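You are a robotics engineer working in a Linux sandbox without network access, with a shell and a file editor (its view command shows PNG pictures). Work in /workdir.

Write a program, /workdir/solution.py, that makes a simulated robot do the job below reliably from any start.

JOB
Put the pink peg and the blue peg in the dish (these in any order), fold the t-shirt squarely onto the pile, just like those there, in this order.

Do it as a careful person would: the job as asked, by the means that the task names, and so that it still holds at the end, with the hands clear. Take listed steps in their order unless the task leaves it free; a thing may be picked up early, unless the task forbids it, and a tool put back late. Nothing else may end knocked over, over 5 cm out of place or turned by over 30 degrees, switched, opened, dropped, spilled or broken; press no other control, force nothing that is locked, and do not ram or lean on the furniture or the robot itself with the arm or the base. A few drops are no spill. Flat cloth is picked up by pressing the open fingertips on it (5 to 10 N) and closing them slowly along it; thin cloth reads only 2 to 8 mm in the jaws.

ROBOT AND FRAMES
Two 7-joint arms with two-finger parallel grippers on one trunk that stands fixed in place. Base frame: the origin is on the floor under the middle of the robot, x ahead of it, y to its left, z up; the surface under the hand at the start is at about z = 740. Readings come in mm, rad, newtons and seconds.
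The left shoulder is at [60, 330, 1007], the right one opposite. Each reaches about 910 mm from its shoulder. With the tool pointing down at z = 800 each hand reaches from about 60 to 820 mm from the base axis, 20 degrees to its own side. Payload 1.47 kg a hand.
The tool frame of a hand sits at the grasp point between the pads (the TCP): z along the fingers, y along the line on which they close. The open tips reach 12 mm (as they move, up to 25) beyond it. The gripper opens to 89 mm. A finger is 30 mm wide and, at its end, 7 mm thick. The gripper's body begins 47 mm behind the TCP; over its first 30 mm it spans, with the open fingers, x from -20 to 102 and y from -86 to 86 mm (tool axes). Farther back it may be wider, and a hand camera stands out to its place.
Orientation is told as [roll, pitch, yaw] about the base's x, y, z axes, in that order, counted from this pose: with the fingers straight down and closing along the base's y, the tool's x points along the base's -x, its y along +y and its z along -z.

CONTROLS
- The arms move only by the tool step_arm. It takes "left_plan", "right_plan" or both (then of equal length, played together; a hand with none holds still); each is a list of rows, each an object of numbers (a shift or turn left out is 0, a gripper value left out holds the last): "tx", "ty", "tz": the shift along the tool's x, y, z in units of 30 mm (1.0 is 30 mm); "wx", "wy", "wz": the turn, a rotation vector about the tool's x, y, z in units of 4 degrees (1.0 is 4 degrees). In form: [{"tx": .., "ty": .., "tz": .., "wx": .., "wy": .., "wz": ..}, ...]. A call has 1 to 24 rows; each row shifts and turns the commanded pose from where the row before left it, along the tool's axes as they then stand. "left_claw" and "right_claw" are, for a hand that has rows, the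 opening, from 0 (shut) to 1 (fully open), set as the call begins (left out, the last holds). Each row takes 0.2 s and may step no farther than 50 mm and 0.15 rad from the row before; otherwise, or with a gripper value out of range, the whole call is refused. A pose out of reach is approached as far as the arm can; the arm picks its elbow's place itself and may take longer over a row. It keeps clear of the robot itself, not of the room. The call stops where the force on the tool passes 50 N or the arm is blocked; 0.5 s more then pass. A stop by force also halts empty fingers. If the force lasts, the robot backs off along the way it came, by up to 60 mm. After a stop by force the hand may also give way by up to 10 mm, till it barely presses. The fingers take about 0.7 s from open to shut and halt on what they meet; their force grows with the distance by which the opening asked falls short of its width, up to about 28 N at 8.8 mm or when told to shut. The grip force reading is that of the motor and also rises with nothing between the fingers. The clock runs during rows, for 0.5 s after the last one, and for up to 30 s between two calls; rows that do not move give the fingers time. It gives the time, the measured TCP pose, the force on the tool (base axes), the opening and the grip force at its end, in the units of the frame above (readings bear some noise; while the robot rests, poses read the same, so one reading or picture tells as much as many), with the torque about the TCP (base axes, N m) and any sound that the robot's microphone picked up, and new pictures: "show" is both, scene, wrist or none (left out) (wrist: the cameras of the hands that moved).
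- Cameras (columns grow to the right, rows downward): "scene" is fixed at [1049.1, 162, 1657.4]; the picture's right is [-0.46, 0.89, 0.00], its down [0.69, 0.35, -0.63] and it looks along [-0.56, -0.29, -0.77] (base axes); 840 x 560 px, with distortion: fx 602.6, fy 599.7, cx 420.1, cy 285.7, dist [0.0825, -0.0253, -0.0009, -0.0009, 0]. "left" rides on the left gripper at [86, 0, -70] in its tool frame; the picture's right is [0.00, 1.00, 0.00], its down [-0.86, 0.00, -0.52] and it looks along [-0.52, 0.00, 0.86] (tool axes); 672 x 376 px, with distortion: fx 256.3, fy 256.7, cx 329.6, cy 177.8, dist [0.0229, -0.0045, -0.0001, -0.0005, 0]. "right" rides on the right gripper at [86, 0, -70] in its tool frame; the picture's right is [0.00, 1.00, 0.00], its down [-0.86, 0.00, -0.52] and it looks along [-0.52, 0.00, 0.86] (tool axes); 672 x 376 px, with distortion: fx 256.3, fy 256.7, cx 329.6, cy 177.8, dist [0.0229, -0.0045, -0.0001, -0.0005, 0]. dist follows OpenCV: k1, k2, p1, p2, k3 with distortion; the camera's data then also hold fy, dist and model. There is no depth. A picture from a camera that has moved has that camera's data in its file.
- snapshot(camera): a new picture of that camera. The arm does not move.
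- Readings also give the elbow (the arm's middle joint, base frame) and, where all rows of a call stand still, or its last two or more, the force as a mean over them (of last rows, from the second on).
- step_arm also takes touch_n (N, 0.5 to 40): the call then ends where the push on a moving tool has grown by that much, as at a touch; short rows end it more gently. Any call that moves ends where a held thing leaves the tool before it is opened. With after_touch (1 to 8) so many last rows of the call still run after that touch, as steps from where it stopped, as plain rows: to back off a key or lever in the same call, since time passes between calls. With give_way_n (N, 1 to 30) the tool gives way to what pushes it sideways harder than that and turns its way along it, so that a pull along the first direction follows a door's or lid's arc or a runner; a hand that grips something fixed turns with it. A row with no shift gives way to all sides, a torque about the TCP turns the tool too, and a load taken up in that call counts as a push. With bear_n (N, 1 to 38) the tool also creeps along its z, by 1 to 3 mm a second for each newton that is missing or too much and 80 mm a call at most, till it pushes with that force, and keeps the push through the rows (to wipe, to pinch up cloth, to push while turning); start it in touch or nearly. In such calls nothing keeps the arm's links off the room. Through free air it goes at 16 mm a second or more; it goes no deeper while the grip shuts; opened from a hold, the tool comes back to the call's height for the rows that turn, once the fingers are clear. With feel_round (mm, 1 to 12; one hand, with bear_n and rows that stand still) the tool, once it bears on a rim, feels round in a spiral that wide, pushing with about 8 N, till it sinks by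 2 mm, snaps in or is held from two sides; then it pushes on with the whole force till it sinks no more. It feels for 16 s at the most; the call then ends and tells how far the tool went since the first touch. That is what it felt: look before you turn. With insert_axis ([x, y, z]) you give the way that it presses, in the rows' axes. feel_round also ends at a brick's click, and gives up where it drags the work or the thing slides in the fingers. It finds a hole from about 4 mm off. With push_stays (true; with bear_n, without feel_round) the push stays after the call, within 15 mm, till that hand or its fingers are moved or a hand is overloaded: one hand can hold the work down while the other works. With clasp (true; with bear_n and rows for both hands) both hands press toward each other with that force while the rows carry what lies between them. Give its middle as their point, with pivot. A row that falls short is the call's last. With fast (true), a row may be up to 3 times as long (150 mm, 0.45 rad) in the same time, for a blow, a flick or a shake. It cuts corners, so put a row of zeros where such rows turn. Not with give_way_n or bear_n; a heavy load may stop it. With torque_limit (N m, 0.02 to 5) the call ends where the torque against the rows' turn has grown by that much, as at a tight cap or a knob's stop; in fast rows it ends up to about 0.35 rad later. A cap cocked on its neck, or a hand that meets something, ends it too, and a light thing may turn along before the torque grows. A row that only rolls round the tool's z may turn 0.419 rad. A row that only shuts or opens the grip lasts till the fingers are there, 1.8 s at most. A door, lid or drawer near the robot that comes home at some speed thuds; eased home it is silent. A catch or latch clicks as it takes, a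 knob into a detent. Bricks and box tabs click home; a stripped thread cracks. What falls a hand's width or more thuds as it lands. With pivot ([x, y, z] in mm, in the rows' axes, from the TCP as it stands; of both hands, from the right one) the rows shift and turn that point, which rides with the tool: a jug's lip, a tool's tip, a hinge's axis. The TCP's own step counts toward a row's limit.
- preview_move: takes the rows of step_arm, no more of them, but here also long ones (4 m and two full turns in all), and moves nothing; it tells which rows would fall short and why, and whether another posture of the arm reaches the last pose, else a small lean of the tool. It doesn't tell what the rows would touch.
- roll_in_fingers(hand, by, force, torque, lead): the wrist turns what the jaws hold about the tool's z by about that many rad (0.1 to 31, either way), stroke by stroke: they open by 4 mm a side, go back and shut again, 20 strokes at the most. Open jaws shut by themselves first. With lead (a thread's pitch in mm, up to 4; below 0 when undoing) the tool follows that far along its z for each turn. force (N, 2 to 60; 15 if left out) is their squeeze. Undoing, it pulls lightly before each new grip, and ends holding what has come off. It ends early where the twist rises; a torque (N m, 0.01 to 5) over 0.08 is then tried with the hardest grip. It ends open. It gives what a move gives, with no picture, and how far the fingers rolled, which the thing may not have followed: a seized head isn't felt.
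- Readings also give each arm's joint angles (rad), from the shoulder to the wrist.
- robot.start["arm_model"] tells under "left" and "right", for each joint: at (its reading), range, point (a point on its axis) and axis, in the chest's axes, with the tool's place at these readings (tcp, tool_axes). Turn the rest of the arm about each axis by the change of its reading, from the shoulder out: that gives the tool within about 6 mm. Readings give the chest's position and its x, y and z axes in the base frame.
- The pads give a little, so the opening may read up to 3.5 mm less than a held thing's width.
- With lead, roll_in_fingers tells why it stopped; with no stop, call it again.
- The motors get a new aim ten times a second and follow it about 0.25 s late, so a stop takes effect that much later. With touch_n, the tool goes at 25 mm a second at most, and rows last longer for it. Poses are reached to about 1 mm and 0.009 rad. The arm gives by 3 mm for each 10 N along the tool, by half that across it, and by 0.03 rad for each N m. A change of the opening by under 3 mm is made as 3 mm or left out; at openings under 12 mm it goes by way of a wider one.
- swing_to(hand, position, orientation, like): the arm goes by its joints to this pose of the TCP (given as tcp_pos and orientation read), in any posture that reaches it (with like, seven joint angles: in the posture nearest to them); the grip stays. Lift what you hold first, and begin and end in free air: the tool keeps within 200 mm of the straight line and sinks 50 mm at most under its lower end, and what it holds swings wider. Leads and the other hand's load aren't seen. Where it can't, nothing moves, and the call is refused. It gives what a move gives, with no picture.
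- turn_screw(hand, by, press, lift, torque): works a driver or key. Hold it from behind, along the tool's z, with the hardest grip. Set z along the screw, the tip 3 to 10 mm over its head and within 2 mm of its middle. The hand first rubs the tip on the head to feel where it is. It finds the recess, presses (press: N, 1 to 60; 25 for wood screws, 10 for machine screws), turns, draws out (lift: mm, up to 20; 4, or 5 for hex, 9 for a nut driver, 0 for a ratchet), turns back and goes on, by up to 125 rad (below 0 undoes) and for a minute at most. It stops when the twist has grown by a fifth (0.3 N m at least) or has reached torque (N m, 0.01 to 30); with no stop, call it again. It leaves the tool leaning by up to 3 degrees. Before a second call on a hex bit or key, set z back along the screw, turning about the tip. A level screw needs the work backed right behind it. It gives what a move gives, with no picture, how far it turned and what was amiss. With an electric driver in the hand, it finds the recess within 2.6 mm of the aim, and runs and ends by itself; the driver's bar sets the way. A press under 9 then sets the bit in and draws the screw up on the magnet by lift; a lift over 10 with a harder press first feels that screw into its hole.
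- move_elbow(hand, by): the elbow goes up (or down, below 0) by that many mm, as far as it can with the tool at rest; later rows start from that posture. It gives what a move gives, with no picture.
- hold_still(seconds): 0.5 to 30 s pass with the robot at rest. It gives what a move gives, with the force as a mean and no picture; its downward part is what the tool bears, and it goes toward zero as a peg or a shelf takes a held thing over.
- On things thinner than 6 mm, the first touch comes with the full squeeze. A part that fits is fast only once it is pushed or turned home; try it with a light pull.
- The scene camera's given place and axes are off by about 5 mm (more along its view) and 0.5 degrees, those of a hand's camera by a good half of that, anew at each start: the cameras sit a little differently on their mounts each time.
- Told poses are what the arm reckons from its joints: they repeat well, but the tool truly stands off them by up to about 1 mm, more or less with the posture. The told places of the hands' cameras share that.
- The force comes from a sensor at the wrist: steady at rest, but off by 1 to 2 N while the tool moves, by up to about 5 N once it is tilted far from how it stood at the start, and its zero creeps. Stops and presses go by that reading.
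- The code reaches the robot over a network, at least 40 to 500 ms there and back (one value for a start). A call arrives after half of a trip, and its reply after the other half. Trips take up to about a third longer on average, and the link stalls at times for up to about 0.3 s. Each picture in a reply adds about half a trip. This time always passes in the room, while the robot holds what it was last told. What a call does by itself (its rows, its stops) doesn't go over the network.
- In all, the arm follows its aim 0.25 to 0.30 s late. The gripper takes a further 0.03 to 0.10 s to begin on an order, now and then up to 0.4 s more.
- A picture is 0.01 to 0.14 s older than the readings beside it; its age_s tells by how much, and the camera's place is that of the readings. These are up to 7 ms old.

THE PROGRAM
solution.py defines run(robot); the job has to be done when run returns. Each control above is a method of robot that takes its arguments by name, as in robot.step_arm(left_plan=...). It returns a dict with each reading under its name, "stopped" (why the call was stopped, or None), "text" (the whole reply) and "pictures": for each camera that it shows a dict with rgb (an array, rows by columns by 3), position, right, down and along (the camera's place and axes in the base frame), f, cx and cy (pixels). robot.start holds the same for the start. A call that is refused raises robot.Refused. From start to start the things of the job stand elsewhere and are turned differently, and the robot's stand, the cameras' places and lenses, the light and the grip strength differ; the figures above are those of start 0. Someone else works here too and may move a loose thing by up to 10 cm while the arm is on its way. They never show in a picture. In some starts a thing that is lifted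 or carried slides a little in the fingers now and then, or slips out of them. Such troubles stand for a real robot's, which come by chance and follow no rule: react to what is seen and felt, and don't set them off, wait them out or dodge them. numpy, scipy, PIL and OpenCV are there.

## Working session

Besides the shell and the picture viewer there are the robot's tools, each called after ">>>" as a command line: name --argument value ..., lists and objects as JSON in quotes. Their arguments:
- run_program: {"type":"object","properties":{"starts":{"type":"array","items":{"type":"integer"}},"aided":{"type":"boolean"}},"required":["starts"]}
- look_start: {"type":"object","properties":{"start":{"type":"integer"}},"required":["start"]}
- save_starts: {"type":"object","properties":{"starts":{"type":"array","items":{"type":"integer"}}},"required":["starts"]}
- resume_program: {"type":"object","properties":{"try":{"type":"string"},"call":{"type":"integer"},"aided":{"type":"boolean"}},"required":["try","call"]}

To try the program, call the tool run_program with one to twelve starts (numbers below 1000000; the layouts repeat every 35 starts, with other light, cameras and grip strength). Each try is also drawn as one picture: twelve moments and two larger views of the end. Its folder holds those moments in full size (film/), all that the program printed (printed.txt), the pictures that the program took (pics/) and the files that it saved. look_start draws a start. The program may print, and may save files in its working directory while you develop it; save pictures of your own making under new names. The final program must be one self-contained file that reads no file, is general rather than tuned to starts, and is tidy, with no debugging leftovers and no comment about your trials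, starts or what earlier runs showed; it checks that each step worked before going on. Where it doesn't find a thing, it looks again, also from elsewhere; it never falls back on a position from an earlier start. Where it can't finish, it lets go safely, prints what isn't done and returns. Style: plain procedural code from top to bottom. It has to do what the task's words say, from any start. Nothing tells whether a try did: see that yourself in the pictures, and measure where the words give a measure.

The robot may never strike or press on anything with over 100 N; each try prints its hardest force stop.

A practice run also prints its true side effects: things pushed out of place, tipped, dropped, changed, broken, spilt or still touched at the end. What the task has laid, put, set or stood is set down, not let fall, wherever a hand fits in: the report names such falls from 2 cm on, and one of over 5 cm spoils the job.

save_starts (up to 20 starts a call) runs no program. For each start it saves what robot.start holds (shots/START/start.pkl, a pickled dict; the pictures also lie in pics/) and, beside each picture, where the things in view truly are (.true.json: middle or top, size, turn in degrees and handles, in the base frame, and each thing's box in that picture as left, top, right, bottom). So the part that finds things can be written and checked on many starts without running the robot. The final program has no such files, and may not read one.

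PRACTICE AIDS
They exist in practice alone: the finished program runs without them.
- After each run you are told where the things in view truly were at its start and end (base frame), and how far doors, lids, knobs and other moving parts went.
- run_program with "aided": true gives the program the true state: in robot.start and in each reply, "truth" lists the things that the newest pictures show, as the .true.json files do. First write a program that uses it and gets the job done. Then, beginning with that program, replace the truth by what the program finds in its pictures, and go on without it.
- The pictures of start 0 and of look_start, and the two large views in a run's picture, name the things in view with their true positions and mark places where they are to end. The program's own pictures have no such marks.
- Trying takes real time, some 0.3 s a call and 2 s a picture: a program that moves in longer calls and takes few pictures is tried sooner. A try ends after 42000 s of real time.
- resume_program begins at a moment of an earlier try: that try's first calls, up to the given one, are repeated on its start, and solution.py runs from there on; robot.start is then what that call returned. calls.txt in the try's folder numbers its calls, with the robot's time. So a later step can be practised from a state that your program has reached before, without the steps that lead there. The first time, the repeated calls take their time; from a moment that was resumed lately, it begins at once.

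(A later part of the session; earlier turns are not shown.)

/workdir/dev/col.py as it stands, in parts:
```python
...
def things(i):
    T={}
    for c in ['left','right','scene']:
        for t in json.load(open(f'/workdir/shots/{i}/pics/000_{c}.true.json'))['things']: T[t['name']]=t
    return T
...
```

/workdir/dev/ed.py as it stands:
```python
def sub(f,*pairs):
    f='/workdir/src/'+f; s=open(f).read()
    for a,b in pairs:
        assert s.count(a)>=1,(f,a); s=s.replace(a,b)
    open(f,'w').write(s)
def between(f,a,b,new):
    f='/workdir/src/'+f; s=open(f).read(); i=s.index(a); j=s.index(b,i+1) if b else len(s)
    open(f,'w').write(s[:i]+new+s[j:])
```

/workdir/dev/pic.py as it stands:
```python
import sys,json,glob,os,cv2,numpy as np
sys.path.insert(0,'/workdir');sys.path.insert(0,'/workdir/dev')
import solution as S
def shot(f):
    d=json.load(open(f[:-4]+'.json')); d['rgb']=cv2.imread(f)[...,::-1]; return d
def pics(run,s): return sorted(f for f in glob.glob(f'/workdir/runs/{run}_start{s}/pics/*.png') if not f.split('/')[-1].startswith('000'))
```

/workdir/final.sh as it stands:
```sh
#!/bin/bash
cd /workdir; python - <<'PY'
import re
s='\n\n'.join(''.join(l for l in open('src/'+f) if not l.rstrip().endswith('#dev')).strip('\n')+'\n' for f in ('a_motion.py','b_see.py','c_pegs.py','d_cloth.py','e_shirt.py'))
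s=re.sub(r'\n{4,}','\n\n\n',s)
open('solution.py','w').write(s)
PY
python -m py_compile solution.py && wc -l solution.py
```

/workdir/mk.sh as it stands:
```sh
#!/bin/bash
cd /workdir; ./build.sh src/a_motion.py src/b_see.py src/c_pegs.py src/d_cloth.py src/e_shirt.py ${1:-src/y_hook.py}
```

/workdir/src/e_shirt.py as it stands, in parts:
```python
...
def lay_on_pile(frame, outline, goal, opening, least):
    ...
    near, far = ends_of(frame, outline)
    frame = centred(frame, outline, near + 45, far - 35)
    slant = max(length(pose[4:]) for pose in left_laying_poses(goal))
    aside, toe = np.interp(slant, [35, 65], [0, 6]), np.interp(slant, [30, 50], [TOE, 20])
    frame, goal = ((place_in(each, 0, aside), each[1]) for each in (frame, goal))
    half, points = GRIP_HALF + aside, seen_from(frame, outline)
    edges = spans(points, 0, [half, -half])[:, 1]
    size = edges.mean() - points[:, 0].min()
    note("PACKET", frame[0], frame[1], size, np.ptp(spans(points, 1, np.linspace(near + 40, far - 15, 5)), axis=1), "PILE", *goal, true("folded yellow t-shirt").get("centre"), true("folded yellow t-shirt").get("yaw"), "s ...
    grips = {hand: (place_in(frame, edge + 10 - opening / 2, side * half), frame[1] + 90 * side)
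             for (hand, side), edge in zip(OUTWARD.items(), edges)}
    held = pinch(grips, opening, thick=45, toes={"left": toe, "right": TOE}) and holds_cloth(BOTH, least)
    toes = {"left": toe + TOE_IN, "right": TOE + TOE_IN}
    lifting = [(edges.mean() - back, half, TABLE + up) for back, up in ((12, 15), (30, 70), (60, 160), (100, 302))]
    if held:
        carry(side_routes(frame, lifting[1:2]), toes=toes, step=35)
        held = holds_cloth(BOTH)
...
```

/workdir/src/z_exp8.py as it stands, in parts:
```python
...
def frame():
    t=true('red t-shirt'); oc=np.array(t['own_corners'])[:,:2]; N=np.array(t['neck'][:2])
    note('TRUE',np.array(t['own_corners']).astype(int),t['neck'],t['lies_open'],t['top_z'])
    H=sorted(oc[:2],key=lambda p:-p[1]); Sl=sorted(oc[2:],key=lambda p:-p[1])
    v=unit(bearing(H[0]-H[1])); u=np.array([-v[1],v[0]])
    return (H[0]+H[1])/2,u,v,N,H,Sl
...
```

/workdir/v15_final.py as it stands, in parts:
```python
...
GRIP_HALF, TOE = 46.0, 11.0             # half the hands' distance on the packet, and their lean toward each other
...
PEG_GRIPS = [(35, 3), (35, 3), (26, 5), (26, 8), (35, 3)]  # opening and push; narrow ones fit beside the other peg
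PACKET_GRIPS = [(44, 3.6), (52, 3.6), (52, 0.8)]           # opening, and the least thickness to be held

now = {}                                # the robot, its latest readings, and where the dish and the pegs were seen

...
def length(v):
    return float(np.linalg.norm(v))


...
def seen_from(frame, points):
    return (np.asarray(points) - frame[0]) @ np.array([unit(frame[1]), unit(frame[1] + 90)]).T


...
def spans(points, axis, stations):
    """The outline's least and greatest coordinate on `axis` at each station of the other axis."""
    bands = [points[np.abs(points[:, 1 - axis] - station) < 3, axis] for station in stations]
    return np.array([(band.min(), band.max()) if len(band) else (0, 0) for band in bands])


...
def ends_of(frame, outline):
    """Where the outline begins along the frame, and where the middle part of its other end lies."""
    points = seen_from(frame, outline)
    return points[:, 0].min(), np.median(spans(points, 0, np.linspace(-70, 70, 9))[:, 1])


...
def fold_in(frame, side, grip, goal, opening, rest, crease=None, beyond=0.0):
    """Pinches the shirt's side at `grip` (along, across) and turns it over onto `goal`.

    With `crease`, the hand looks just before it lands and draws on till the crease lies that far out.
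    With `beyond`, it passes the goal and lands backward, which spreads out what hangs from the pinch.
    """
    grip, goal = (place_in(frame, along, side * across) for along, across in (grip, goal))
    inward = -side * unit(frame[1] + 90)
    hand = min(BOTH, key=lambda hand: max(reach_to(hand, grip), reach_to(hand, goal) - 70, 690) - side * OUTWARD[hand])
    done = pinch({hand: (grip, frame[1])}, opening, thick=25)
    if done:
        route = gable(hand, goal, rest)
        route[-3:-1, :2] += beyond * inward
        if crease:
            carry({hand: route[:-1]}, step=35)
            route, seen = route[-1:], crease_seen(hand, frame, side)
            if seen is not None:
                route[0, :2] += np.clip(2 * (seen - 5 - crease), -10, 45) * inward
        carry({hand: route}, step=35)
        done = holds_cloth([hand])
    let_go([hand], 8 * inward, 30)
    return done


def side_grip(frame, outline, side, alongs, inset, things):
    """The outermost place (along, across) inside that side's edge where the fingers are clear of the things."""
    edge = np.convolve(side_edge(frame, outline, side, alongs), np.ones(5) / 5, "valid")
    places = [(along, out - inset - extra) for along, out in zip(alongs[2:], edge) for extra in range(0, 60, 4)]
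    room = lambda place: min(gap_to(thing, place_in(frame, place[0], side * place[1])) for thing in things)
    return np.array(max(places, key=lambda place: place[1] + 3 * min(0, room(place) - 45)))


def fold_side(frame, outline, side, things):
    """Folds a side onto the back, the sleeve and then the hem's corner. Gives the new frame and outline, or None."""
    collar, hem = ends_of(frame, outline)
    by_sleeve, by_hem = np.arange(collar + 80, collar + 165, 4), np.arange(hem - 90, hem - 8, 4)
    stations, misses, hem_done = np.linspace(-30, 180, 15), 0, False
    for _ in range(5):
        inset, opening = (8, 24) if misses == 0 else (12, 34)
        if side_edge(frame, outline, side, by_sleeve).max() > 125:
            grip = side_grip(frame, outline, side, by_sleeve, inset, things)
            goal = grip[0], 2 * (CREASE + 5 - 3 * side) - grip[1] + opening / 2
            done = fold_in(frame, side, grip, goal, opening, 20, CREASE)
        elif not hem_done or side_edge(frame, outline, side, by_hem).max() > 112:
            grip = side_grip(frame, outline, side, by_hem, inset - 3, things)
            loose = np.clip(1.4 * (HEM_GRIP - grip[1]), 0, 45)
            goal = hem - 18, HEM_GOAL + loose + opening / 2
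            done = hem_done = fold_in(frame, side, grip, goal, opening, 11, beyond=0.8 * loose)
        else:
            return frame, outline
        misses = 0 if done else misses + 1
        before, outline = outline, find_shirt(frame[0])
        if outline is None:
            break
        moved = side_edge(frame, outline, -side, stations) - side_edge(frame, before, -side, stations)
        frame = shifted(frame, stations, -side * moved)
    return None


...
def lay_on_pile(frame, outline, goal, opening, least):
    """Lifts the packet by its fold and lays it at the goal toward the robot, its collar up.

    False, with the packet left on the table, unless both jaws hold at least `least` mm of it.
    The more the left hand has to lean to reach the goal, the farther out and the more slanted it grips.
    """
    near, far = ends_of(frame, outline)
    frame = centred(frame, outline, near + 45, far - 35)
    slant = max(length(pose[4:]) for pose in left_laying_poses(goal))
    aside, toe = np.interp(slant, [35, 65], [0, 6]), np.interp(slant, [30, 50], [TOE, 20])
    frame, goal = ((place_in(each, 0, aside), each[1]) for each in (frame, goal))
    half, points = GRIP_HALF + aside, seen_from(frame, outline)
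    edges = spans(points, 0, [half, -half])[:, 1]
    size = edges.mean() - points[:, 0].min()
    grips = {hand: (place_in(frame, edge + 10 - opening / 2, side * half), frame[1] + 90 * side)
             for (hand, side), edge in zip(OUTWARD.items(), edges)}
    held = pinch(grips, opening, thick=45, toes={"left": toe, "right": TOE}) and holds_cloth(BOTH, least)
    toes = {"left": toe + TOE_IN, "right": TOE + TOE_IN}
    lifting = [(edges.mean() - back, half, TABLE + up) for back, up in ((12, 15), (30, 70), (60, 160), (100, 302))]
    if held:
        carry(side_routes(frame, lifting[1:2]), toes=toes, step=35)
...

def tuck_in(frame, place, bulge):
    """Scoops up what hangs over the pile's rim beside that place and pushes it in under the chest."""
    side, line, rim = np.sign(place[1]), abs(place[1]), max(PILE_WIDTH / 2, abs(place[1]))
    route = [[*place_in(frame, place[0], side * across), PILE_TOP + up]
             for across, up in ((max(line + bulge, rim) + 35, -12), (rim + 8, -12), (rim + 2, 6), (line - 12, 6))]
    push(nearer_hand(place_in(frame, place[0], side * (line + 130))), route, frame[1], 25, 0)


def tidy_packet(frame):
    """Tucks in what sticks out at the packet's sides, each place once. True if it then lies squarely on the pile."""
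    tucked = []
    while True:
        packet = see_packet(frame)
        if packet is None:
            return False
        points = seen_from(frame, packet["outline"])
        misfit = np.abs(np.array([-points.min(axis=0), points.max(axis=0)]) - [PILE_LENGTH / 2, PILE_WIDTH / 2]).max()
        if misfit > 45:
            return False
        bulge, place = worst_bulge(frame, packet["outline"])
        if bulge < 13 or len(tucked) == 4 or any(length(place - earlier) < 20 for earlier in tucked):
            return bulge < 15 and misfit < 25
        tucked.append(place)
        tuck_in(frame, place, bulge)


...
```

View /workdir/viz/a.jpg

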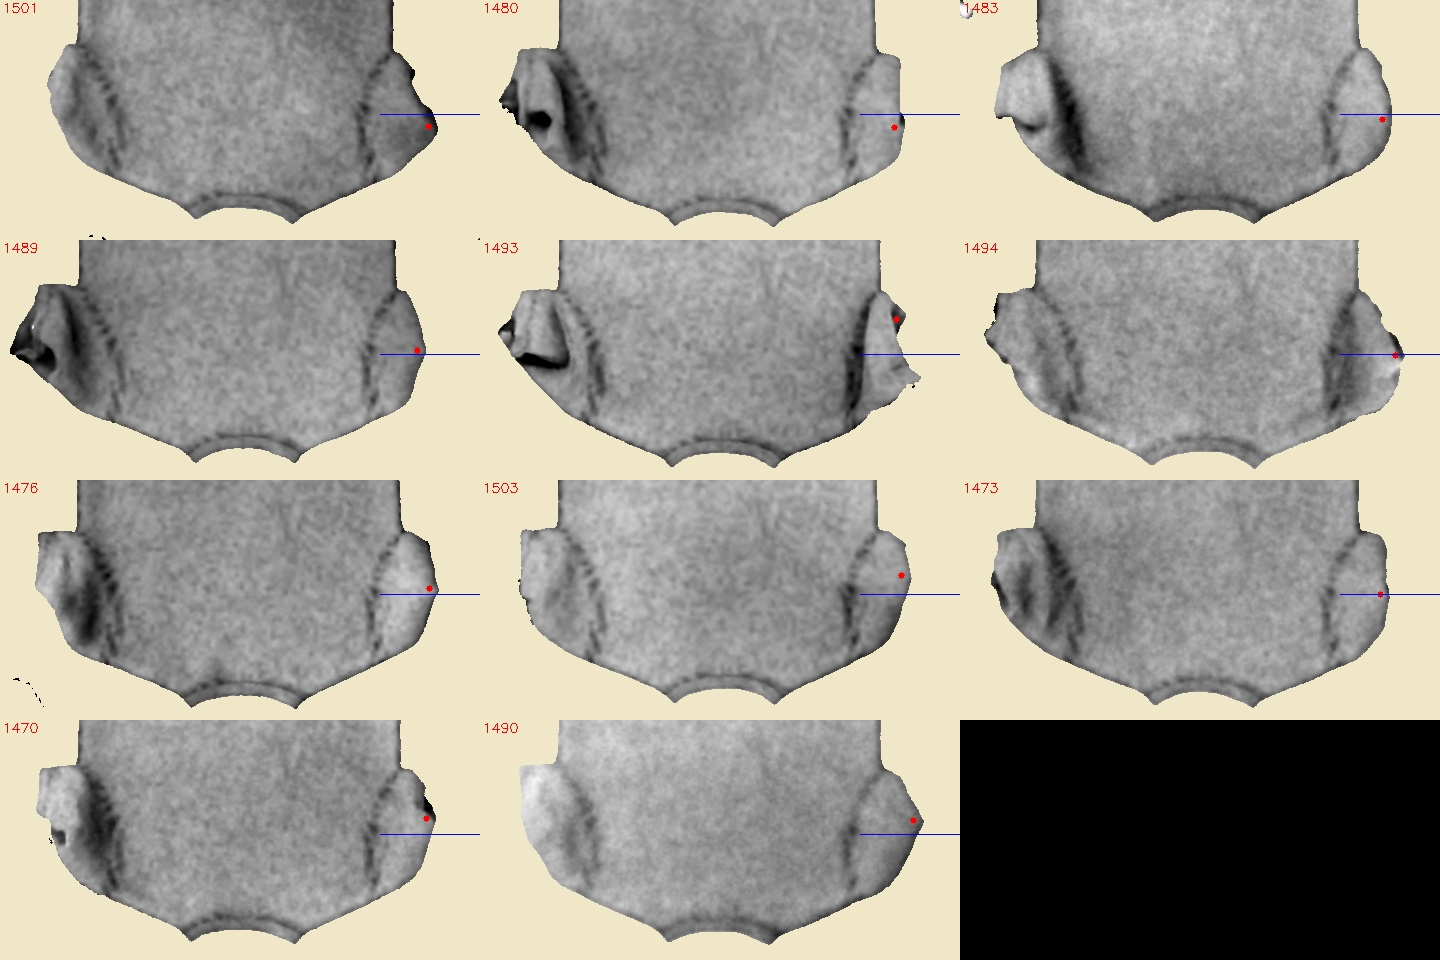

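```bash
cd /workdir && cp -r src src_v15 && PYTHONPATH=dev python - <<'EOF'
from ed import *
sub('e_shirt.py',
("np.clip(2 * (seen - 5 - crease), -10, 45)","np.clip(1.4 * (seen - 2 - crease), -8, 38)"),
('''def side_grip(frame, outline, side, alongs, inset, things):
    """The outermost place (along, across) inside that side's edge where the fingers are clear of the things."""
''','''def side_grip(frame, outline, side, alongs, inset, things, centring=0.0):
    """The outermost place (along, across) inside that side's edge where the fingers are clear of the things.

    `centring` favours places near the middle of `alongs`.
    """
'''),
('''    return np.array(max(places, key=lambda place: place[1] + 3 * min(0, room(place) - 45)))
''','''    merit = lambda place: place[1] + 3 * min(0, room(place) - 45) - centring * abs(place[0] - alongs.mean())
    return np.array(max(places, key=merit))
'''),
("side_grip(frame, outline, side, by_sleeve, inset, things)","side_grip(frame, outline, side, by_sleeve, inset, things, centring=0.6)"),
('''    The more the left hand has to lean to reach the goal, the farther out and the more slanted it grips.
''','''    The more the left hand has to lean to reach the goal, the farther out and the more slanted it grips.
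    A wide packet has shallow flaps; it is gripped farther out too, so that the jaws hold them.
'''),
('''    half, points = GRIP_HALF + aside, seen_from(frame, outline)
''','''    points = seen_from(frame, outline)
    half = np.clip(np.ptp(spans(points, 1, [far - 20])) / 2 - 45, GRIP_HALF + aside, GRIP_HALF + 10)
'''),
('"slant", slant)  #dev','"slant", slant, "half", half)  #dev'),
('''def tuck_in(frame, place, bulge):''','''def tuck_in(frame, place, bulge, depth, slant):'''),
("(rim + 2, 6), (line - 12, 6))]","(rim + 2, 6), (line - depth, 6))]"),
("route, frame[1], 25, 0)","route, frame[1], slant, 0)"),
('''    """Tucks in what sticks out at the packet's sides, each place once. True if it then lies squarely on the pile."""''',
 '''    """Tucks in what sticks out at the packet's sides, deeper the second time. True if it then lies squarely."""'''),
('''        if bulge < 13 or len(tucked) == 4 or any(length(place - earlier) < 20 for earlier in tucked):
            return bulge < 15 and misfit < 25
        tucked.append(place)
        tuck_in(frame, place, bulge)
''','''        tries = sum(length(place - earlier) < 20 for earlier in tucked)
        if bulge < (15 if tries else 13) or tries == len(TUCKS) or len(tucked) == 5:
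            return bulge < 15 and misfit < 25
        tucked.append(place)
        tuck_in(frame, place, bulge, *TUCKS[tries])
'''))
sub('a_motion.py',
('''least thickness to be held
''','''least thickness to be held
TUCKS = [(12, 25), (30, 45)]                               # how far under the chest the fingers go, and their slant
'''))
EOF
./final.sh; diff v15_final.py solution.py; cat dev/rep2.py; awk 'length>120' solution.py
```

```text
1132 solution.py
35a36
> TUCKS = [(12, 25), (30, 45)]                               # how far under the chest the fingers go, and their slant
854c855
<                 route[0, :2] += np.clip(2 * (seen - 5 - crease), -10, 45) * inward
---
>                 route[0, :2] += np.clip(1.4 * (seen - 2 - crease), -8, 38) * inward
861,862c862,866
< def side_grip(frame, outline, side, alongs, inset, things):
<     """The outermost place (along, across) inside that side's edge where the fingers are clear of the things."""
---
> def side_grip(frame, outline, side, alongs, inset, things, centring=0.0):
>     """The outermost place (along, across) inside that side's edge where the fingers are clear of the things.
> 
>     `centring` favours places near the middle of `alongs`.
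>     """
866c870,871
<     return np.array(max(places, key=lambda place: place[1] + 3 * min(0, room(place) - 45)))
---
>     merit = lambda place: place[1] + 3 * min(0, room(place) - 45) - centring * abs(place[0] - alongs.mean())
>     return np.array(max(places, key=merit))
877c882
<             grip = side_grip(frame, outline, side, by_sleeve, inset, things)
---
>             grip = side_grip(frame, outline, side, by_sleeve, inset, things, centring=0.6)
979a985
>     A wide packet has shallow flaps; it is gripped farther out too, so that the jaws hold them.
986c992,993
<     half, points = GRIP_HALF + aside, seen_from(frame, outline)
---
>     points = seen_from(frame, outline)
>     half = np.clip(np.ptp(spans(points, 1, [far - 20])) / 2 - 45, GRIP_HALF + aside, GRIP_HALF + 10)
1031c1038
< def tuck_in(frame, place, bulge):
---
> def tuck_in(frame, place, bulge, depth, slant):
1035,1036c1042,1043
<              for across, up in ((max(line + bulge, rim) + 35, -12), (rim + 8, -12), (rim + 2, 6), (line - 12, 6))]
<     push(nearer_hand(place_in(frame, place[0], side * (line + 130))), route, frame[1], 25, 0)
---
>              for across, up in ((max(line + bulge, rim) + 35, -12), (rim + 8, -12), (rim + 2, 6), (line - depth, 6))]
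>     push(nearer_hand(place_in(frame, place[0], side * (line + 130))), route, frame[1], slant, 0)
1040c1047
<     """Tucks in what sticks out at the packet's sides, each place once. True if it then lies squarely on the pile."""
---
>     """Tucks in what sticks out at the packet's sides, deeper the second time. True if it then lies squarely."""
1051c1058,1059
<         if bulge < 13 or len(tucked) == 4 or any(length(place - earlier) < 20 for earlier in tucked):
---
>         tries = sum(length(place - earlier) < 20 for earlier in tucked)
>         if bulge < (15 if tries else 13) or tries == len(TUCKS) or len(tucked) == 5:
1054c1062
<         tuck_in(frame, place, bulge)
---
>         tuck_in(frame, place, bulge, *TUCKS[tries])
# rep2.py run starts : replays the shirt part of a stripped try on its own pictures, kinematically, with the dev build's log
import sys,inspect;sys.path.insert(0,'/workdir/dev')
from pic import *
import fake
def replay(run,s):
    P=pics(run,s); os.makedirs(f'/tmp/fake_start{s}',exist_ok=True);os.chdir(f'/tmp/fake_start{s}');open('log.txt','w')
    # first picture of the shirt part: the last one taken from 480 before the first one that shows the pile from 400
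    sh=[shot(f) for f in P]
    k=next(i for i,c in enumerate(sh) if abs(c['position'][2]-1220-103)<200 and S.see_pile(S.with_tints(dict(c))) is not None and i>3 and abs(c['position'][1]-S.see_pile(S.with_tints(dict(c)))['middle'][1])<250)
    for back in (1,2,3):
        if S.see_dish(S.with_tints(dict(sh[k-back]))) is not None: break
    seq=sh[k-back:]; names=P[k-back:]
    class Fk(fake.Fake):
        def snapshot(s_,camera):
            if camera=='scene' and 'lay_on_pile' in [x.function for x in inspect.stack()]: return {'pictures':{camera:s_.start['pictures']['scene']}}
            if not seq: raise StopIteration
            c=seq.pop(0); n=names.pop(0).split('/')[-1]
            if camera not in n: S.note('MISMATCH',camera,n)
            return {'pictures':{camera:c}}
    S.put_peg_in_dish=lambda *a:True
    S.now.clear()
    try: S.run(Fk(s%35))
    except StopIteration: S.note('OUT OF PICTURES')
    return open('log.txt').read().split('\n')
if __name__=='__main__':
    for s in sys.argv[2:]:
        L=replay(sys.argv[1],int(s)); print('==',s)
        for l in L:
            if l.split(' ')[0] in os.environ.get('T','STRIP PACKET END MISMATCH OUT FRAME').split(): print(l[:230])
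```

```bash
cd /workdir && ./mk.sh && (T="PACKET SIDE BULGE REFUSED OUT MISMATCH" timeout 500 python dev/rep2.py 095 1493 1501 1494 1470 1473 1480 1483 1489 1490 2>&1 | grep -vE "^SIDE -?1 3" | sed -E 's/(SIDE [^]]*\]).*/\1/; s/PILE.*slant/slant/' | cut -c1-200); tail -22 /tmp/fake_start1501/log.txt | cut -c1-160; ./final.sh; python -c "import ast;ast.parse(open('solution.py').read())"; grep -c "#dev" solution.py
```

```text
built
== 1493
SIDE -1 2 True [-97.3, 172.3]
SIDE 1 2 True [-91.8, 210.3]
PACKET [556.2, -26.6] 18.9 215.9 [209.4, 208.1, 199.2, 190.4, 180.9] slant 25.0 half 47.0
BULGE 16.1 [53.0, 103.1] 11.4 [30.0, -78.8]
BULGE 10.7 [30.7, 102.7] 11.4 [30.0, -78.8]
== 1501
SIDE -1 2 True [-104.3, 184.9]
SIDE 1 2 True [-87.4, 181.1]
PACKET [488.2, 362.6] -33.7 216.3 [176.9, 184.2, 187.5, 194.7, 200.8] slant 0.0 half 56.0
BULGE 5.5 [70.6, 89.9] 32.6 [37.9, -83.3]
BULGE 5.6 [70.6, 89.9] 17.7 [28.0, -84.0]
OUT OF PICTURES
== 1494
SIDE -1 2 True [-96.9, 193.4]
SIDE 1 2 True [-69.2, 207.7]
PACKET [516.5, -21.1] 31.4 221.9 [177.0, 198.0, 197.2, 193.1, 193.8] slant 22.5 half 52.4
BULGE 16.2 [65.9, 84.1] 32.9 [16.3, -86.6]
BULGE 15.7 [65.9, 87.7] 16.4 [-28.9, -85.4]
BULGE 15.3 [64.5, 88.0] 14.2 [0.5, -84.1]
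BULGE 9.3 [49.8, 88.9] 14.2 [10.4, -83.7]
== 1470
SIDE -1 2 True [-88.3, 186.5]
SIDE 1 2 True [-84.3, 191.5]
PACKET [483.9, 23.2] 1.0 214.1 [184.1, 190.1, 188.1, 190.1, 190.1] slant 25.0 half 50.1
BULGE 8.2 [48.9, 78.1] 7.0 [69.3, -80.8]
== 1473
SIDE -1 2 True [-95.6, 179.1]
SIDE 1 2 True [-89.6, 200.4]
PACKET [487.1, -99.2] -0.5 208.6 [180.0, 186.0, 188.0, 182.0, 180.0] slant 75.0 half 52.0
BULGE 4.9 [79.3, 91.1] 8.5 [73.9, -84.8]
== 1480
SIDE -1 2 True [-97.0, 170.1]
SIDE 1 2 True [-90.3, 212.9]
PACKET [487.6, -62.6] -1.4 220.7 [174.1, 180.1, 180.0, 184.1, 188.1] slant 75.0 half 52.0
BULGE 10.5 [58.7, 98.5] 7.8 [59.5, -78.1]
== 1483
SIDE -1 2 True [-93.5, 181.2]
SIDE 1 2 True [-90.9, 200.0]
PACKET [553.2, 9.2] 1.9 215.0 [184.2, 184.2, 182.2, 178.2, 176.2] slant 42.5 half 47.5
BULGE 10.9 [48.2, 86.8] 8.1 [43.2, -77.2]
== 1489
SIDE -1 2 True [-92.6, 176.2]
SIDE 1 2 True [-90.2, 216.7]
PACKET [488.1, -170.3] 5.4 212.2 [176.9, 183.1, 183.1, 183.3, 191.2] slant 40.0 half 50.6
BULGE 11.6 [61.3, 87.8] 5.5 [77.5, -86.1]
== 1490
SIDE -1 2 True [-89.8, 193.2]
SIDE 1 2 True [-87.8, 190.0]
PACKET [486.9, 53.3] -2.1 214.1 [188.2, 188.3, 184.3, 180.3, 182.2] slant 55.0 half 50.0
BULGE 6.9 [63.2, 93.7] 8.6 [55.3, -79.6]
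LOOK pile 13 [[590, 30, 741], [661, 13, 741], [679, -102, 741], [641, 99, 741]] [737, -42, 745] 0.2 851.0
END [-107.9, -116.7] [125.3, 95.9] [-92, -97, -103, -108, -112, -116, -113, -106] [92, 93, 93, 94, 94, 95, 95, 94] 851.0 [378.0, 53.0, 771.0] -114.0
BULGE 5.5 [70.6, 89.9] 32.6 [37.9, -83.3]
#161 swin t=136.4 real=0  
#162 swin t=136.4 real=0  
#163 step t=137.3 real=0 r [348, -112, 827, -23, 10, 23] F[0.0, 0.0, 0.0] w4  
#164 step t=141.6 real=0 r [379, -39, 810, -23, 10, 23] F[0.0, 0.0, 0.0] w4  
#165 step t=143.5 real=0 r [361, -80, 940, -23, 10, 23] F[0.0, 0.0, 0.0] w4  
#166 swin t=143.5 real=0  
#167 swin t=143.5 real=0  
#168 snap t=143.5 real=0  PIC
LOOK pile 14 [[590, 30, 741], [661, 13, 741], [679, -102, 741], [641, 99, 741]] [737, -42, 745] 0.2 851.0
END [-107.9, -105.4] [125.3, 96.2] [-94, -98, -102, -104, -101, -99, -96, -92] [92, 93, 93, 94, 94, 95, 95, 95] 851.0 [378.0, 53.0, 771.0] -114.0
BULGE 5.6 [70.6, 89.9] 17.7 [28.0, -84.0]
#169 swin t=143.5 real=0  
#170 swin t=143.5 real=0  
#171 step t=144.4 real=0 r [341, -102, 822, -23, 17, 42] F[0.0, 0.0, 0.0] w4  
#172 step t=148.7 real=0 r [373, -26, 805, -23, 17, 42] F[0.0, 0.0, 0.0] w4  
#173 step t=150.6 real=0 r [356, -67, 935, -23, 17, 42] F[0.0, 0.0, 0.0] w4  
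#174 swin t=150.6 real=0  
#175 swin t=150.6 real=0  
OUT OF PICTURES
1132 solution.py
0
```

>>> run_program --starts '[1506,1509,1512,1514,1517,1519,1521,1526,1530,1533,1535,1537]'

```text
start 1506: the program ran to its end; ended at 346 s after 187 calls; force stops 0; side effects: none; picture: runs/096_start1506/film.png
truly, at the start (base frame, mm): pink peg middle [412.0, 266.0, 754.0], turned 39.0 degrees; line dish top [581.0, 273.0, 744.0], turned -75.0 degrees; blue peg middle [368.0, 321.0, 754.0], turned 39.0 degrees; red t-shirt middle [793.0, -503.0, 772.0], its own corners (two of the hem, then the upper outer ends) [[718.0, -529.0, 741.0], [785.0, -501.0, 741.0], [867.0, -585.0, 741.0], [719.0, -444.0, 741.0]], the middle of its top edge [879.0, -502.0, 745.0], 21% lying open; wooden mat middle [390.0, 294.0, 743.0], turned 39.0 degrees; folded yellow t-shirt middle [385.0, -436.0, 771.0], turned -87.0 degrees; dish middle [581.0, 273.0, 760.0], turned -75.0 degrees; folded blue t-shirt middle [397.0, -431.0, 750.0], turned -89.0 degrees
truly, at the end (base frame, mm): pink peg middle [558.0, 265.0, 752.0], turned -76.0 degrees; line dish top [577.0, 272.0, 744.0], turned -75.0 degrees; blue peg middle [586.0, 274.0, 752.0], turned -76.0 degrees; red t-shirt middle [381.0, -436.0, 796.0], its own corners (two of the hem, then the upper outer ends) [[454.0, -380.0, 787.0], [453.0, -479.0, 789.0], [407.0, -481.0, 790.0], [375.0, -424.0, 793.0]], the middle of its top edge [500.0, -430.0, 782.0], 29% lying open; folded yellow t-shirt middle [385.0, -436.0, 771.0], turned -87.0 degrees; folded blue t-shirt middle [397.0, -431.0, 750.0], turned -89.0 degrees

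start 1509: the program ran to its end; ended at 337 s after 197 calls; force stops 0; side effects: none; picture: runs/096_start1509/film.png
truly, at the start (base frame, mm): pink peg middle [306.0, 341.0, 754.0], turned -177.0 degrees; line dish top [520.0, 401.0, 744.0], turned -79.0 degrees; blue peg middle [310.0, 271.0, 754.0], turned -177.0 degrees; red t-shirt middle [705.0, -361.0, 772.0], its own corners (two of the hem, then the upper outer ends) [[627.0, -376.0, 741.0], [698.0, -358.0, 741.0], [767.0, -452.0, 741.0], [640.0, -292.0, 741.0]], the middle of its top edge [791.0, -372.0, 745.0], 20% lying open; folded yellow t-shirt middle [374.0, -331.0, 771.0], turned -112.0 degrees; wooden mat middle [308.0, 306.0, 743.0], turned -177.0 degrees; folded blue t-shirt middle [383.0, -327.0, 750.0], turned -114.0 degrees; dish middle [520.0, 401.0, 760.0], turned -79.0 degrees
truly, at the end (base frame, mm): pink peg middle [502.0, 396.0, 752.0], turned 101.0 degrees; line dish top [519.0, 400.0, 744.0], turned -79.0 degrees; blue peg middle [532.0, 401.0, 752.0], turned 102.0 degrees; red t-shirt middle [363.0, -317.0, 796.0], its own corners (two of the hem, then the upper outer ends) [[456.0, -321.0, 800.0], [436.0, -396.0, 789.0], [380.0, -394.0, 800.0], [356.0, -309.0, 798.0]], the middle of its top edge [472.0, -338.0, 783.0], 27% lying open; dish middle [519.0, 400.0, 760.0], turned -79.0 degrees; folded yellow t-shirt middle [374.0, -329.0, 771.0], turned -111.0 degrees; folded blue t-shirt middle [383.0, -327.0, 750.0], turned -114.0 degrees

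start 1512: the program ran to its end; ended at 378 s after 188 calls; force stops 0; side effects: none; picture: runs/096_start1512/film.png
truly, at the start (base frame, mm): pink peg middle [349.0, 325.0, 754.0], turned -32.0 degrees; line dish top [574.0, 369.0, 744.0], turned -87.0 degrees; blue peg middle [386.0, 384.0, 754.0], turned -32.0 degrees; red t-shirt middle [748.0, -443.0, 772.0], its own corners (two of the hem, then the upper outer ends) [[670.0, -431.0, 741.0], [742.0, -438.0, 741.0], [776.0, -550.0, 741.0], [710.0, -357.0, 741.0]], the middle of its top edge [825.0, -483.0, 745.0], 21% lying open; folded yellow t-shirt middle [449.0, -283.0, 771.0], turned -101.0 degrees; folded blue t-shirt middle [458.0, -285.0, 750.0], turned -104.0 degrees; wooden mat middle [367.0, 355.0, 743.0], turned -32.0 degrees
truly, at the end (base frame, mm): pink peg middle [560.0, 369.0, 752.0], turned 93.0 degrees; line dish top [575.0, 369.0, 744.0], turned -87.0 degrees; blue peg middle [589.0, 371.0, 752.0], turned 93.0 degrees; red t-shirt middle [441.0, -282.0, 797.0], its own corners (two of the hem, then the upper outer ends) [[524.0, -267.0, 788.0], [506.0, -342.0, 792.0], [468.0, -342.0, 798.0], [461.0, -252.0, 800.0]], the middle of its top edge [556.0, -317.0, 782.0], 27% lying open; wooden mat middle [368.0, 352.0, 743.0], turned -33.0 degrees; dish middle [575.0, 369.0, 760.0], turned -87.0 degrees

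start 1514: the program ran to its end; ended at 335 s after 196 calls; force stops 0; side effects: none; picture: runs/096_start1514/film.png
truly, at the start (base frame, mm): pink peg middle [340.0, 196.0, 754.0], turned 135.0 degrees; line dish top [536.0, 128.0, 744.0], turned -94.0 degrees; blue peg middle [291.0, 146.0, 754.0], turned 135.0 degrees; red t-shirt middle [628.0, -569.0, 772.0], its own corners (two of the hem, then the upper outer ends) [[549.0, -576.0, 741.0], [621.0, -566.0, 741.0], [679.0, -667.0, 741.0], [572.0, -494.0, 741.0]], the middle of its top edge [712.0, -590.0, 745.0], 21% lying open; wooden mat middle [316.0, 171.0, 743.0], turned 135.0 degrees; dish middle [536.0, 128.0, 760.0], turned -94.0 degrees; folded yellow t-shirt middle [386.0, -486.0, 771.0], turned -95.0 degrees; folded blue t-shirt middle [395.0, -488.0, 750.0], turned -98.0 degrees
truly, at the end (base frame, mm): pink peg middle [521.0, 128.0, 752.0], turned 86.0 degrees; line dish top [536.0, 128.0, 744.0], turned -94.0 degrees; blue peg middle [551.0, 126.0, 752.0], turned 87.0 degrees; red t-shirt middle [375.0, -483.0, 797.0], its own corners (two of the hem, then the upper outer ends) [[451.0, -448.0, 786.0], [428.0, -512.0, 787.0], [385.0, -546.0, 796.0], [388.0, -454.0, 801.0]], the middle of its top edge [498.0, -492.0, 783.0], 29% lying open; folded yellow t-shirt middle [385.0, -486.0, 771.0], turned -95.0 degrees; folded blue t-shirt middle [395.0, -488.0, 750.0], turned -98.0 degrees

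start 1517: the program ran to its end; ended at 409 s after 196 calls; force stops 0; side effects: none; picture: runs/096_start1517/film.png
truly, at the start (base frame, mm): pink peg middle [416.0, 350.0, 754.0], turned 31.0 degrees; line dish top [609.0, 297.0, 744.0], turned -103.0 degrees; blue peg middle [380.0, 410.0, 754.0], turned 31.0 degrees; red t-shirt middle [761.0, -373.0, 772.0], its own corners (two of the hem, then the upper outer ends) [[682.0, -371.0, 741.0], [754.0, -368.0, 741.0], [802.0, -475.0, 741.0], [712.0, -292.0, 741.0]], the middle of its top edge [843.0, -402.0, 745.0], 20% lying open; folded yellow t-shirt middle [431.0, -332.0, 771.0], turned -98.0 degrees; wooden mat middle [398.0, 380.0, 743.0], turned 31.0 degrees; dish middle [609.0, 297.0, 760.0], turned -103.0 degrees; folded blue t-shirt middle [441.0, -336.0, 750.0], turned -101.0 degrees
truly, at the end (base frame, mm): pink peg middle [594.0, 301.0, 752.0], turned 78.0 degrees; line dish top [609.0, 297.0, 744.0], turned -103.0 degrees; blue peg middle [624.0, 296.0, 752.0], turned 76.0 degrees; red t-shirt middle [418.0, -327.0, 797.0], its own corners (two of the hem, then the upper outer ends) [[495.0, -296.0, 794.0], [477.0, -412.0, 790.0], [428.0, -345.0, 795.0], [419.0, -284.0, 800.0]], the middle of its top edge [550.0, -332.0, 783.0], 29% lying open; wooden mat middle [399.0, 380.0, 743.0], turned 31.0 degrees; folded yellow t-shirt middle [431.0, -332.0, 771.0], turned -98.0 degrees; folded blue t-shirt middle [441.0, -336.0, 750.0], turned -101.0 degrees

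start 1519: the program ran to its end; ended at 361 s after 207 calls; force stops 0; side effects: none; picture: runs/096_start1519/film.png
truly, at the start (base frame, mm): pink peg middle [273.0, 164.0, 754.0], turned -114.0 degrees; line dish top [487.0, 82.0, 744.0], turned -98.0 degrees; blue peg middle [337.0, 135.0, 754.0], turned -114.0 degrees; red t-shirt middle [719.0, -598.0, 772.0], its own corners (two of the hem, then the upper outer ends) [[642.0, -616.0, 741.0], [712.0, -596.0, 741.0], [784.0, -688.0, 741.0], [653.0, -531.0, 741.0]], the middle of its top edge [806.0, -607.0, 745.0], 21% lying open; folded yellow t-shirt middle [352.0, -591.0, 771.0], turned -103.0 degrees; dish middle [487.0, 82.0, 760.0], turned -98.0 degrees; folded blue t-shirt middle [362.0, -593.0, 750.0], turned -105.0 degrees; wooden mat middle [305.0, 149.0, 743.0], turned -114.0 degrees
truly, at the end (base frame, mm): pink peg middle [467.0, 82.0, 752.0], turned -98.0 degrees; line dish top [485.0, 82.0, 744.0], turned -98.0 degrees; blue peg middle [498.0, 79.0, 752.0], turned -97.0 degrees; red t-shirt middle [332.0, -591.0, 797.0], its own corners (two of the hem, then the upper outer ends) [[439.0, -542.0, 783.0], [399.0, -640.0, 797.0], [354.0, -671.0, 792.0], [333.0, -589.0, 786.0]], the middle of its top edge [448.0, -613.0, 783.0], 28% lying open; folded yellow t-shirt middle [347.0, -596.0, 771.0], turned -101.0 degrees; folded blue t-shirt middle [357.0, -602.0, 750.0], turned -101.0 degrees

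start 1521: the program ran to its end; ended at 342 s after 189 calls; force stops 0; side effects: none; picture: runs/096_start1521/film.png
truly, at the start (base frame, mm): pink peg middle [335.0, 284.0, 754.0], turned 29.0 degrees; line dish top [489.0, 312.0, 744.0], turned -82.0 degrees; blue peg middle [301.0, 345.0, 754.0], turned 29.0 degrees; red t-shirt middle [682.0, -352.0, 772.0], its own corners (two of the hem, then the upper outer ends) [[605.0, -332.0, 741.0], [676.0, -347.0, 741.0], [698.0, -461.0, 741.0], [653.0, -262.0, 741.0]], the middle of its top edge [755.0, -399.0, 745.0], 21% lying open; folded yellow t-shirt middle [361.0, -294.0, 771.0], turned -85.0 degrees; folded blue t-shirt middle [373.0, -286.0, 750.0], turned -87.0 degrees; wooden mat middle [318.0, 314.0, 743.0], turned 29.0 degrees; dish middle [489.0, 312.0, 760.0], turned -82.0 degrees
truly, at the end (base frame, mm): pink peg middle [474.0, 307.0, 752.0], turned -82.0 degrees; line dish top [490.0, 312.0, 744.0], turned -82.0 degrees; blue peg middle [504.0, 310.0, 752.0], turned -82.0 degrees; red t-shirt middle [344.0, -290.0, 798.0], its own corners (two of the hem, then the upper outer ends) [[415.0, -273.0, 786.0], [445.0, -314.0, 788.0], [334.0, -331.0, 801.0], [339.0, -258.0, 797.0]], the middle of its top edge [459.0, -274.0, 783.0], 26% lying open

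start 1526: the program ran to its end; ended at 363 s after 187 calls; force stops 0; side effects: none; picture: runs/096_start1526/film.png
truly, at the start (base frame, mm): pink peg middle [329.0, 339.0, 754.0], turned -96.0 degrees; line dish top [551.0, 272.0, 744.0], turned -68.0 degrees; blue peg middle [398.0, 331.0, 754.0], turned -96.0 degrees; red t-shirt middle [685.0, -410.0, 772.0], its own corners (two of the hem, then the upper outer ends) [[606.0, -407.0, 741.0], [678.0, -406.0, 741.0], [725.0, -513.0, 741.0], [638.0, -328.0, 741.0]], the middle of its top edge [766.0, -441.0, 745.0], 20% lying open; folded yellow t-shirt middle [453.0, -343.0, 771.0], turned -96.0 degrees; folded blue t-shirt middle [463.0, -346.0, 750.0], turned -99.0 degrees; dish middle [551.0, 272.0, 760.0], turned -68.0 degrees; wooden mat middle [363.0, 335.0, 743.0], turned -96.0 degrees
truly, at the end (base frame, mm): pink peg middle [535.0, 265.0, 752.0], turned 112.0 degrees; line dish top [551.0, 272.0, 744.0], turned -68.0 degrees; blue peg middle [563.0, 277.0, 752.0], turned 112.0 degrees; red t-shirt middle [442.0, -348.0, 798.0], its own corners (two of the hem, then the upper outer ends) [[516.0, -322.0, 790.0], [508.0, -390.0, 787.0], [451.0, -419.0, 798.0], [450.0, -317.0, 802.0]], the middle of its top edge [560.0, -368.0, 783.0], 27% lying open; folded yellow t-shirt middle [453.0, -343.0, 771.0], turned -96.0 degrees; folded blue t-shirt middle [463.0, -346.0, 750.0], turned -99.0 degrees; wooden mat middle [363.0, 335.0, 743.0], turned -96.0 degrees

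start 1530: the program ran to its end; ended at 320 s after 190 calls; force stops 0; side effects: none; picture: runs/096_start1530/film.png
truly, at the start (base frame, mm): pink peg middle [319.0, 397.0, 754.0], turned -96.0 degrees; line dish top [551.0, 416.0, 744.0], turned -69.0 degrees; blue peg middle [388.0, 389.0, 754.0], turned -96.0 degrees; red t-shirt middle [739.0, -283.0, 772.0], its own corners (two of the hem, then the upper outer ends) [[664.0, -259.0, 741.0], [734.0, -277.0, 741.0], [750.0, -393.0, 741.0], [716.0, -192.0, 741.0]], the middle of its top edge [809.0, -334.0, 745.0], 21% lying open; wooden mat middle [353.0, 393.0, 743.0], turned -96.0 degrees; dish middle [551.0, 416.0, 760.0], turned -69.0 degrees; folded yellow t-shirt middle [354.0, -176.0, 771.0], turned -102.0 degrees; folded blue t-shirt middle [364.0, -177.0, 750.0], turned -105.0 degrees
truly, at the end (base frame, mm): pink peg middle [537.0, 406.0, 752.0], turned 110.0 degrees; line dish top [550.0, 416.0, 744.0], turned -69.0 degrees; blue peg middle [564.0, 417.0, 752.0], turned 109.0 degrees; red t-shirt middle [336.0, -171.0, 799.0], its own corners (two of the hem, then the upper outer ends) [[433.0, -121.0, 786.0], [389.0, -206.0, 788.0], [339.0, -221.0, 800.0], [346.0, -208.0, 801.0]], the middle of its top edge [456.0, -201.0, 783.0], 27% lying open; wooden mat middle [353.0, 393.0, 743.0], turned -96.0 degrees; dish middle [550.0, 416.0, 760.0], turned -69.0 degrees

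start 1533: the program ran to its end; ended at 409 s after 189 calls; force stops 0; side effects: none; picture: runs/096_start1533/film.png
truly, at the start (base frame, mm): pink peg middle [332.0, 333.0, 754.0], turned 79.0 degrees; line dish top [494.0, 419.0, 744.0], turned -98.0 degrees; blue peg middle [263.0, 347.0, 754.0], turned 79.0 degrees; red t-shirt middle [716.0, -403.0, 772.0], its own corners (two of the hem, then the upper outer ends) [[637.0, -396.0, 741.0], [710.0, -398.0, 741.0], [751.0, -508.0, 741.0], [673.0, -319.0, 741.0]], the middle of its top edge [796.0, -437.0, 745.0], 21% lying open; dish middle [494.0, 419.0, 760.0], turned -98.0 degrees; wooden mat middle [298.0, 340.0, 743.0], turned 79.0 degrees; folded yellow t-shirt middle [334.0, -330.0, 771.0], turned -94.0 degrees; folded blue t-shirt middle [344.0, -331.0, 750.0], turned -97.0 degrees
truly, at the end (base frame, mm): pink peg middle [484.0, 422.0, 752.0], turned 82.0 degrees; line dish top [494.0, 419.0, 744.0], turned -98.0 degrees; blue peg middle [509.0, 417.0, 752.0], turned 83.0 degrees; red t-shirt middle [317.0, -322.0, 797.0], its own corners (two of the hem, then the upper outer ends) [[418.0, -285.0, 796.0], [391.0, -368.0, 789.0], [311.0, -376.0, 794.0], [328.0, -291.0, 794.0]], the middle of its top edge [432.0, -330.0, 783.0], 26% lying open; dish middle [494.0, 419.0, 760.0], turned -98.0 degrees; folded yellow t-shirt middle [334.0, -330.0, 771.0], turned -94.0 degrees; folded blue t-shirt middle [344.0, -331.0, 750.0], turned -97.0 degrees; wooden mat middle [299.0, 340.0, 743.0], turned 79.0 degrees

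start 1535: the program ran to its end; ended at 364 s after 190 calls; force stops 0; side effects: none; picture: runs/096_start1535/film.png
truly, at the start (base frame, mm): pink peg middle [327.0, 242.0, 754.0], turned -61.0 degrees; line dish top [561.0, 275.0, 744.0], turned -113.0 degrees; blue peg middle [388.0, 276.0, 754.0], turned -61.0 degrees; red t-shirt middle [698.0, -401.0, 772.0], its own corners (two of the hem, then the upper outer ends) [[627.0, -436.0, 741.0], [691.0, -400.0, 741.0], [782.0, -473.0, 741.0], [618.0, -351.0, 741.0]], the middle of its top edge [784.0, -390.0, 745.0], 21% lying open; folded yellow t-shirt middle [433.0, -355.0, 771.0], turned -116.0 degrees; folded blue t-shirt middle [442.0, -351.0, 750.0], turned -119.0 degrees; wooden mat middle [357.0, 259.0, 743.0], turned -61.0 degrees; dish middle [561.0, 275.0, 760.0], turned -113.0 degrees
truly, at the end (base frame, mm): pink peg middle [543.0, 282.0, 752.0], turned 68.0 degrees; line dish top [559.0, 276.0, 744.0], turned -113.0 degrees; blue peg middle [572.0, 272.0, 752.0], turned 68.0 degrees; red t-shirt middle [421.0, -349.0, 796.0], its own corners (two of the hem, then the upper outer ends) [[540.0, -342.0, 787.0], [495.0, -428.0, 792.0], [395.0, -419.0, 791.0], [414.0, -344.0, 794.0]], the middle of its top edge [521.0, -392.0, 783.0], 26% lying open; folded yellow t-shirt middle [433.0, -355.0, 771.0], turned -116.0 degrees; folded blue t-shirt middle [442.0, -351.0, 750.0], turned -119.0 degrees

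start 1537: the program ran to its end; ended at 339 s after 198 calls; force stops 0; side effects: none; picture: runs/096_start1537/film.png
truly, at the start (base frame, mm): pink peg middle [347.0, 149.0, 754.0], turned -83.0 degrees; line dish top [561.0, 186.0, 744.0], turned -79.0 degrees; blue peg middle [416.0, 158.0, 754.0], turned -83.0 degrees; red t-shirt middle [755.0, -572.0, 772.0], its own corners (two of the hem, then the upper outer ends) [[676.0, -569.0, 741.0], [749.0, -567.0, 741.0], [795.0, -675.0, 741.0], [708.0, -490.0, 741.0]], the middle of its top edge [836.0, -602.0, 745.0], 21% lying open; wooden mat middle [381.0, 154.0, 743.0], turned -83.0 degrees; dish middle [561.0, 186.0, 760.0], turned -79.0 degrees; folded yellow t-shirt middle [435.0, -405.0, 771.0], turned -92.0 degrees; folded blue t-shirt middle [445.0, -404.0, 750.0], turned -95.0 degrees
truly, at the end (base frame, mm): pink peg middle [543.0, 180.0, 752.0], turned -80.0 degrees; line dish top [559.0, 186.0, 744.0], turned -79.0 degrees; blue peg middle [572.0, 187.0, 752.0], turned -79.0 degrees; red t-shirt middle [430.0, -403.0, 798.0], its own corners (two of the hem, then the upper outer ends) [[518.0, -366.0, 791.0], [517.0, -432.0, 792.0], [462.0, -488.0, 785.0], [435.0, -408.0, 804.0]], the middle of its top edge [547.0, -423.0, 784.0], 27% lying open; folded yellow t-shirt middle [435.0, -405.0, 771.0], turned -92.0 degrees; folded blue t-shirt middle [445.0, -404.0, 750.0], turned -95.0 degrees
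```

```bash
cd /workdir; cmp solution.py runs/096_start1506/solution.py && echo same; for d in runs/096_start*; do echo "$d: $(cat $d/printed.txt)"; done; rm -f viz/a.jpg; python dev/meas.py 096 1506:385:-436:-87 1509:374:-329:-111 1512:449:-283:-101 1514:385:-486:-95 1517:431:-332:-98 1519:347:-596:-101 1521:361:-294:-85 1526:453:-343:-96 1530:354:-176:-102 1533:334:-330:-94 1535:433:-355:-116 1537:435:-405:-92
```

```text
same
runs/096_start1506: 
runs/096_start1509: 
runs/096_start1512: 
runs/096_start1514: 
runs/096_start1517: 
runs/096_start1519: 
runs/096_start1521: 
runs/096_start1526: 
runs/096_start1530: 
runs/096_start1533: 
runs/096_start1535: 
runs/096_start1537: 
1506 side 1 near -111 far 118 right -96 left 101  size 230x198  worst edge 6 bulge 9 L [ 92  94  93  96  98 100 100  97  96  93] R [93 92 93 92 93 94 95 96 93 88]
1509 side -1 near -115 far 116 right -89 left 106  size 231x196  worst edge 11 bulge 8 L [ 99  99  99 101 102 103 105 106 106 103] R [88 86 84 82 80 79 75 72 62 57]
1512 side 1 near -113 far 124 right -98 left 95  size 237x193  worst edge 10 bulge 9 L [95 89 92 91 90 90 88 88 87 80] R [86 85 87 88 91 95 96 97 96 90]
1514 side 1 near -112 far 125 right -94 left 103  size 237x198  worst edge 10 bulge 6 L [ 94  93  95  95  97 100 102 102 102 101] R [92 93 91 89 87 86 84 82 80 77]
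1517 side -1 near -123 far 123 right -102 left 96  size 246x198  worst edge 8 bulge 9 L [90 88 91 92 93 95 94 95 95 92] R [102  99  94  96  95  94  89  84  80  75]
1519 side 1 near -114 far 111 right -100 left 94  size 225x194  worst edge 5 bulge 7 L [89 87 91 93 93 93 94 90 89 85] R [100  94  90  85  90  92  92  89  85  81]
1521 side 1 near -114 far 116 right -84 left 104  size 230x189  worst edge 10 bulge 7 L [102 102 103 103 103 104 102 102 100  93] R [84 81 81 79 79 76 78 78 74 67]
1526 side 1 near -111 far 116 right -99 left 83  size 227x182  worst edge 11 bulge 6 L [81 75 77 77 80 80 82 82 82 78] R [99 97 97 95 97 97 97 95 92 88]
1530 side 1 near -114 far 119 right -93 left 98  size 233x191  worst edge 4 bulge 10 L [86 90 91 90 92 93 95 97 91 89] R [92 89 87 84 89 90 89 83 76 72]
1533 side -1 near -125 far 105 right -83 left 106  size 231x190  worst edge 11 bulge 7 L [ 99  99 100  99 101 102 106 105 102 100] R [76 79 78 78 83 81 78 75 75 74]
1535 side -1 near -121 far 110 right -95 left 101  size 231x197  worst edge 7 bulge 6 L [ 88  89  91  92  95  97 100 101 100  97] R [95 94 93 94 94 93 91 89 86 80]
1537 side 1 near -110 far 121 right -85 left 99  size 232x184  worst edge 9 bulge 9 L [93 98 97 97 96 97 98 98 99 92] R [82 81 83 84 83 84 84 81 80 78]
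```

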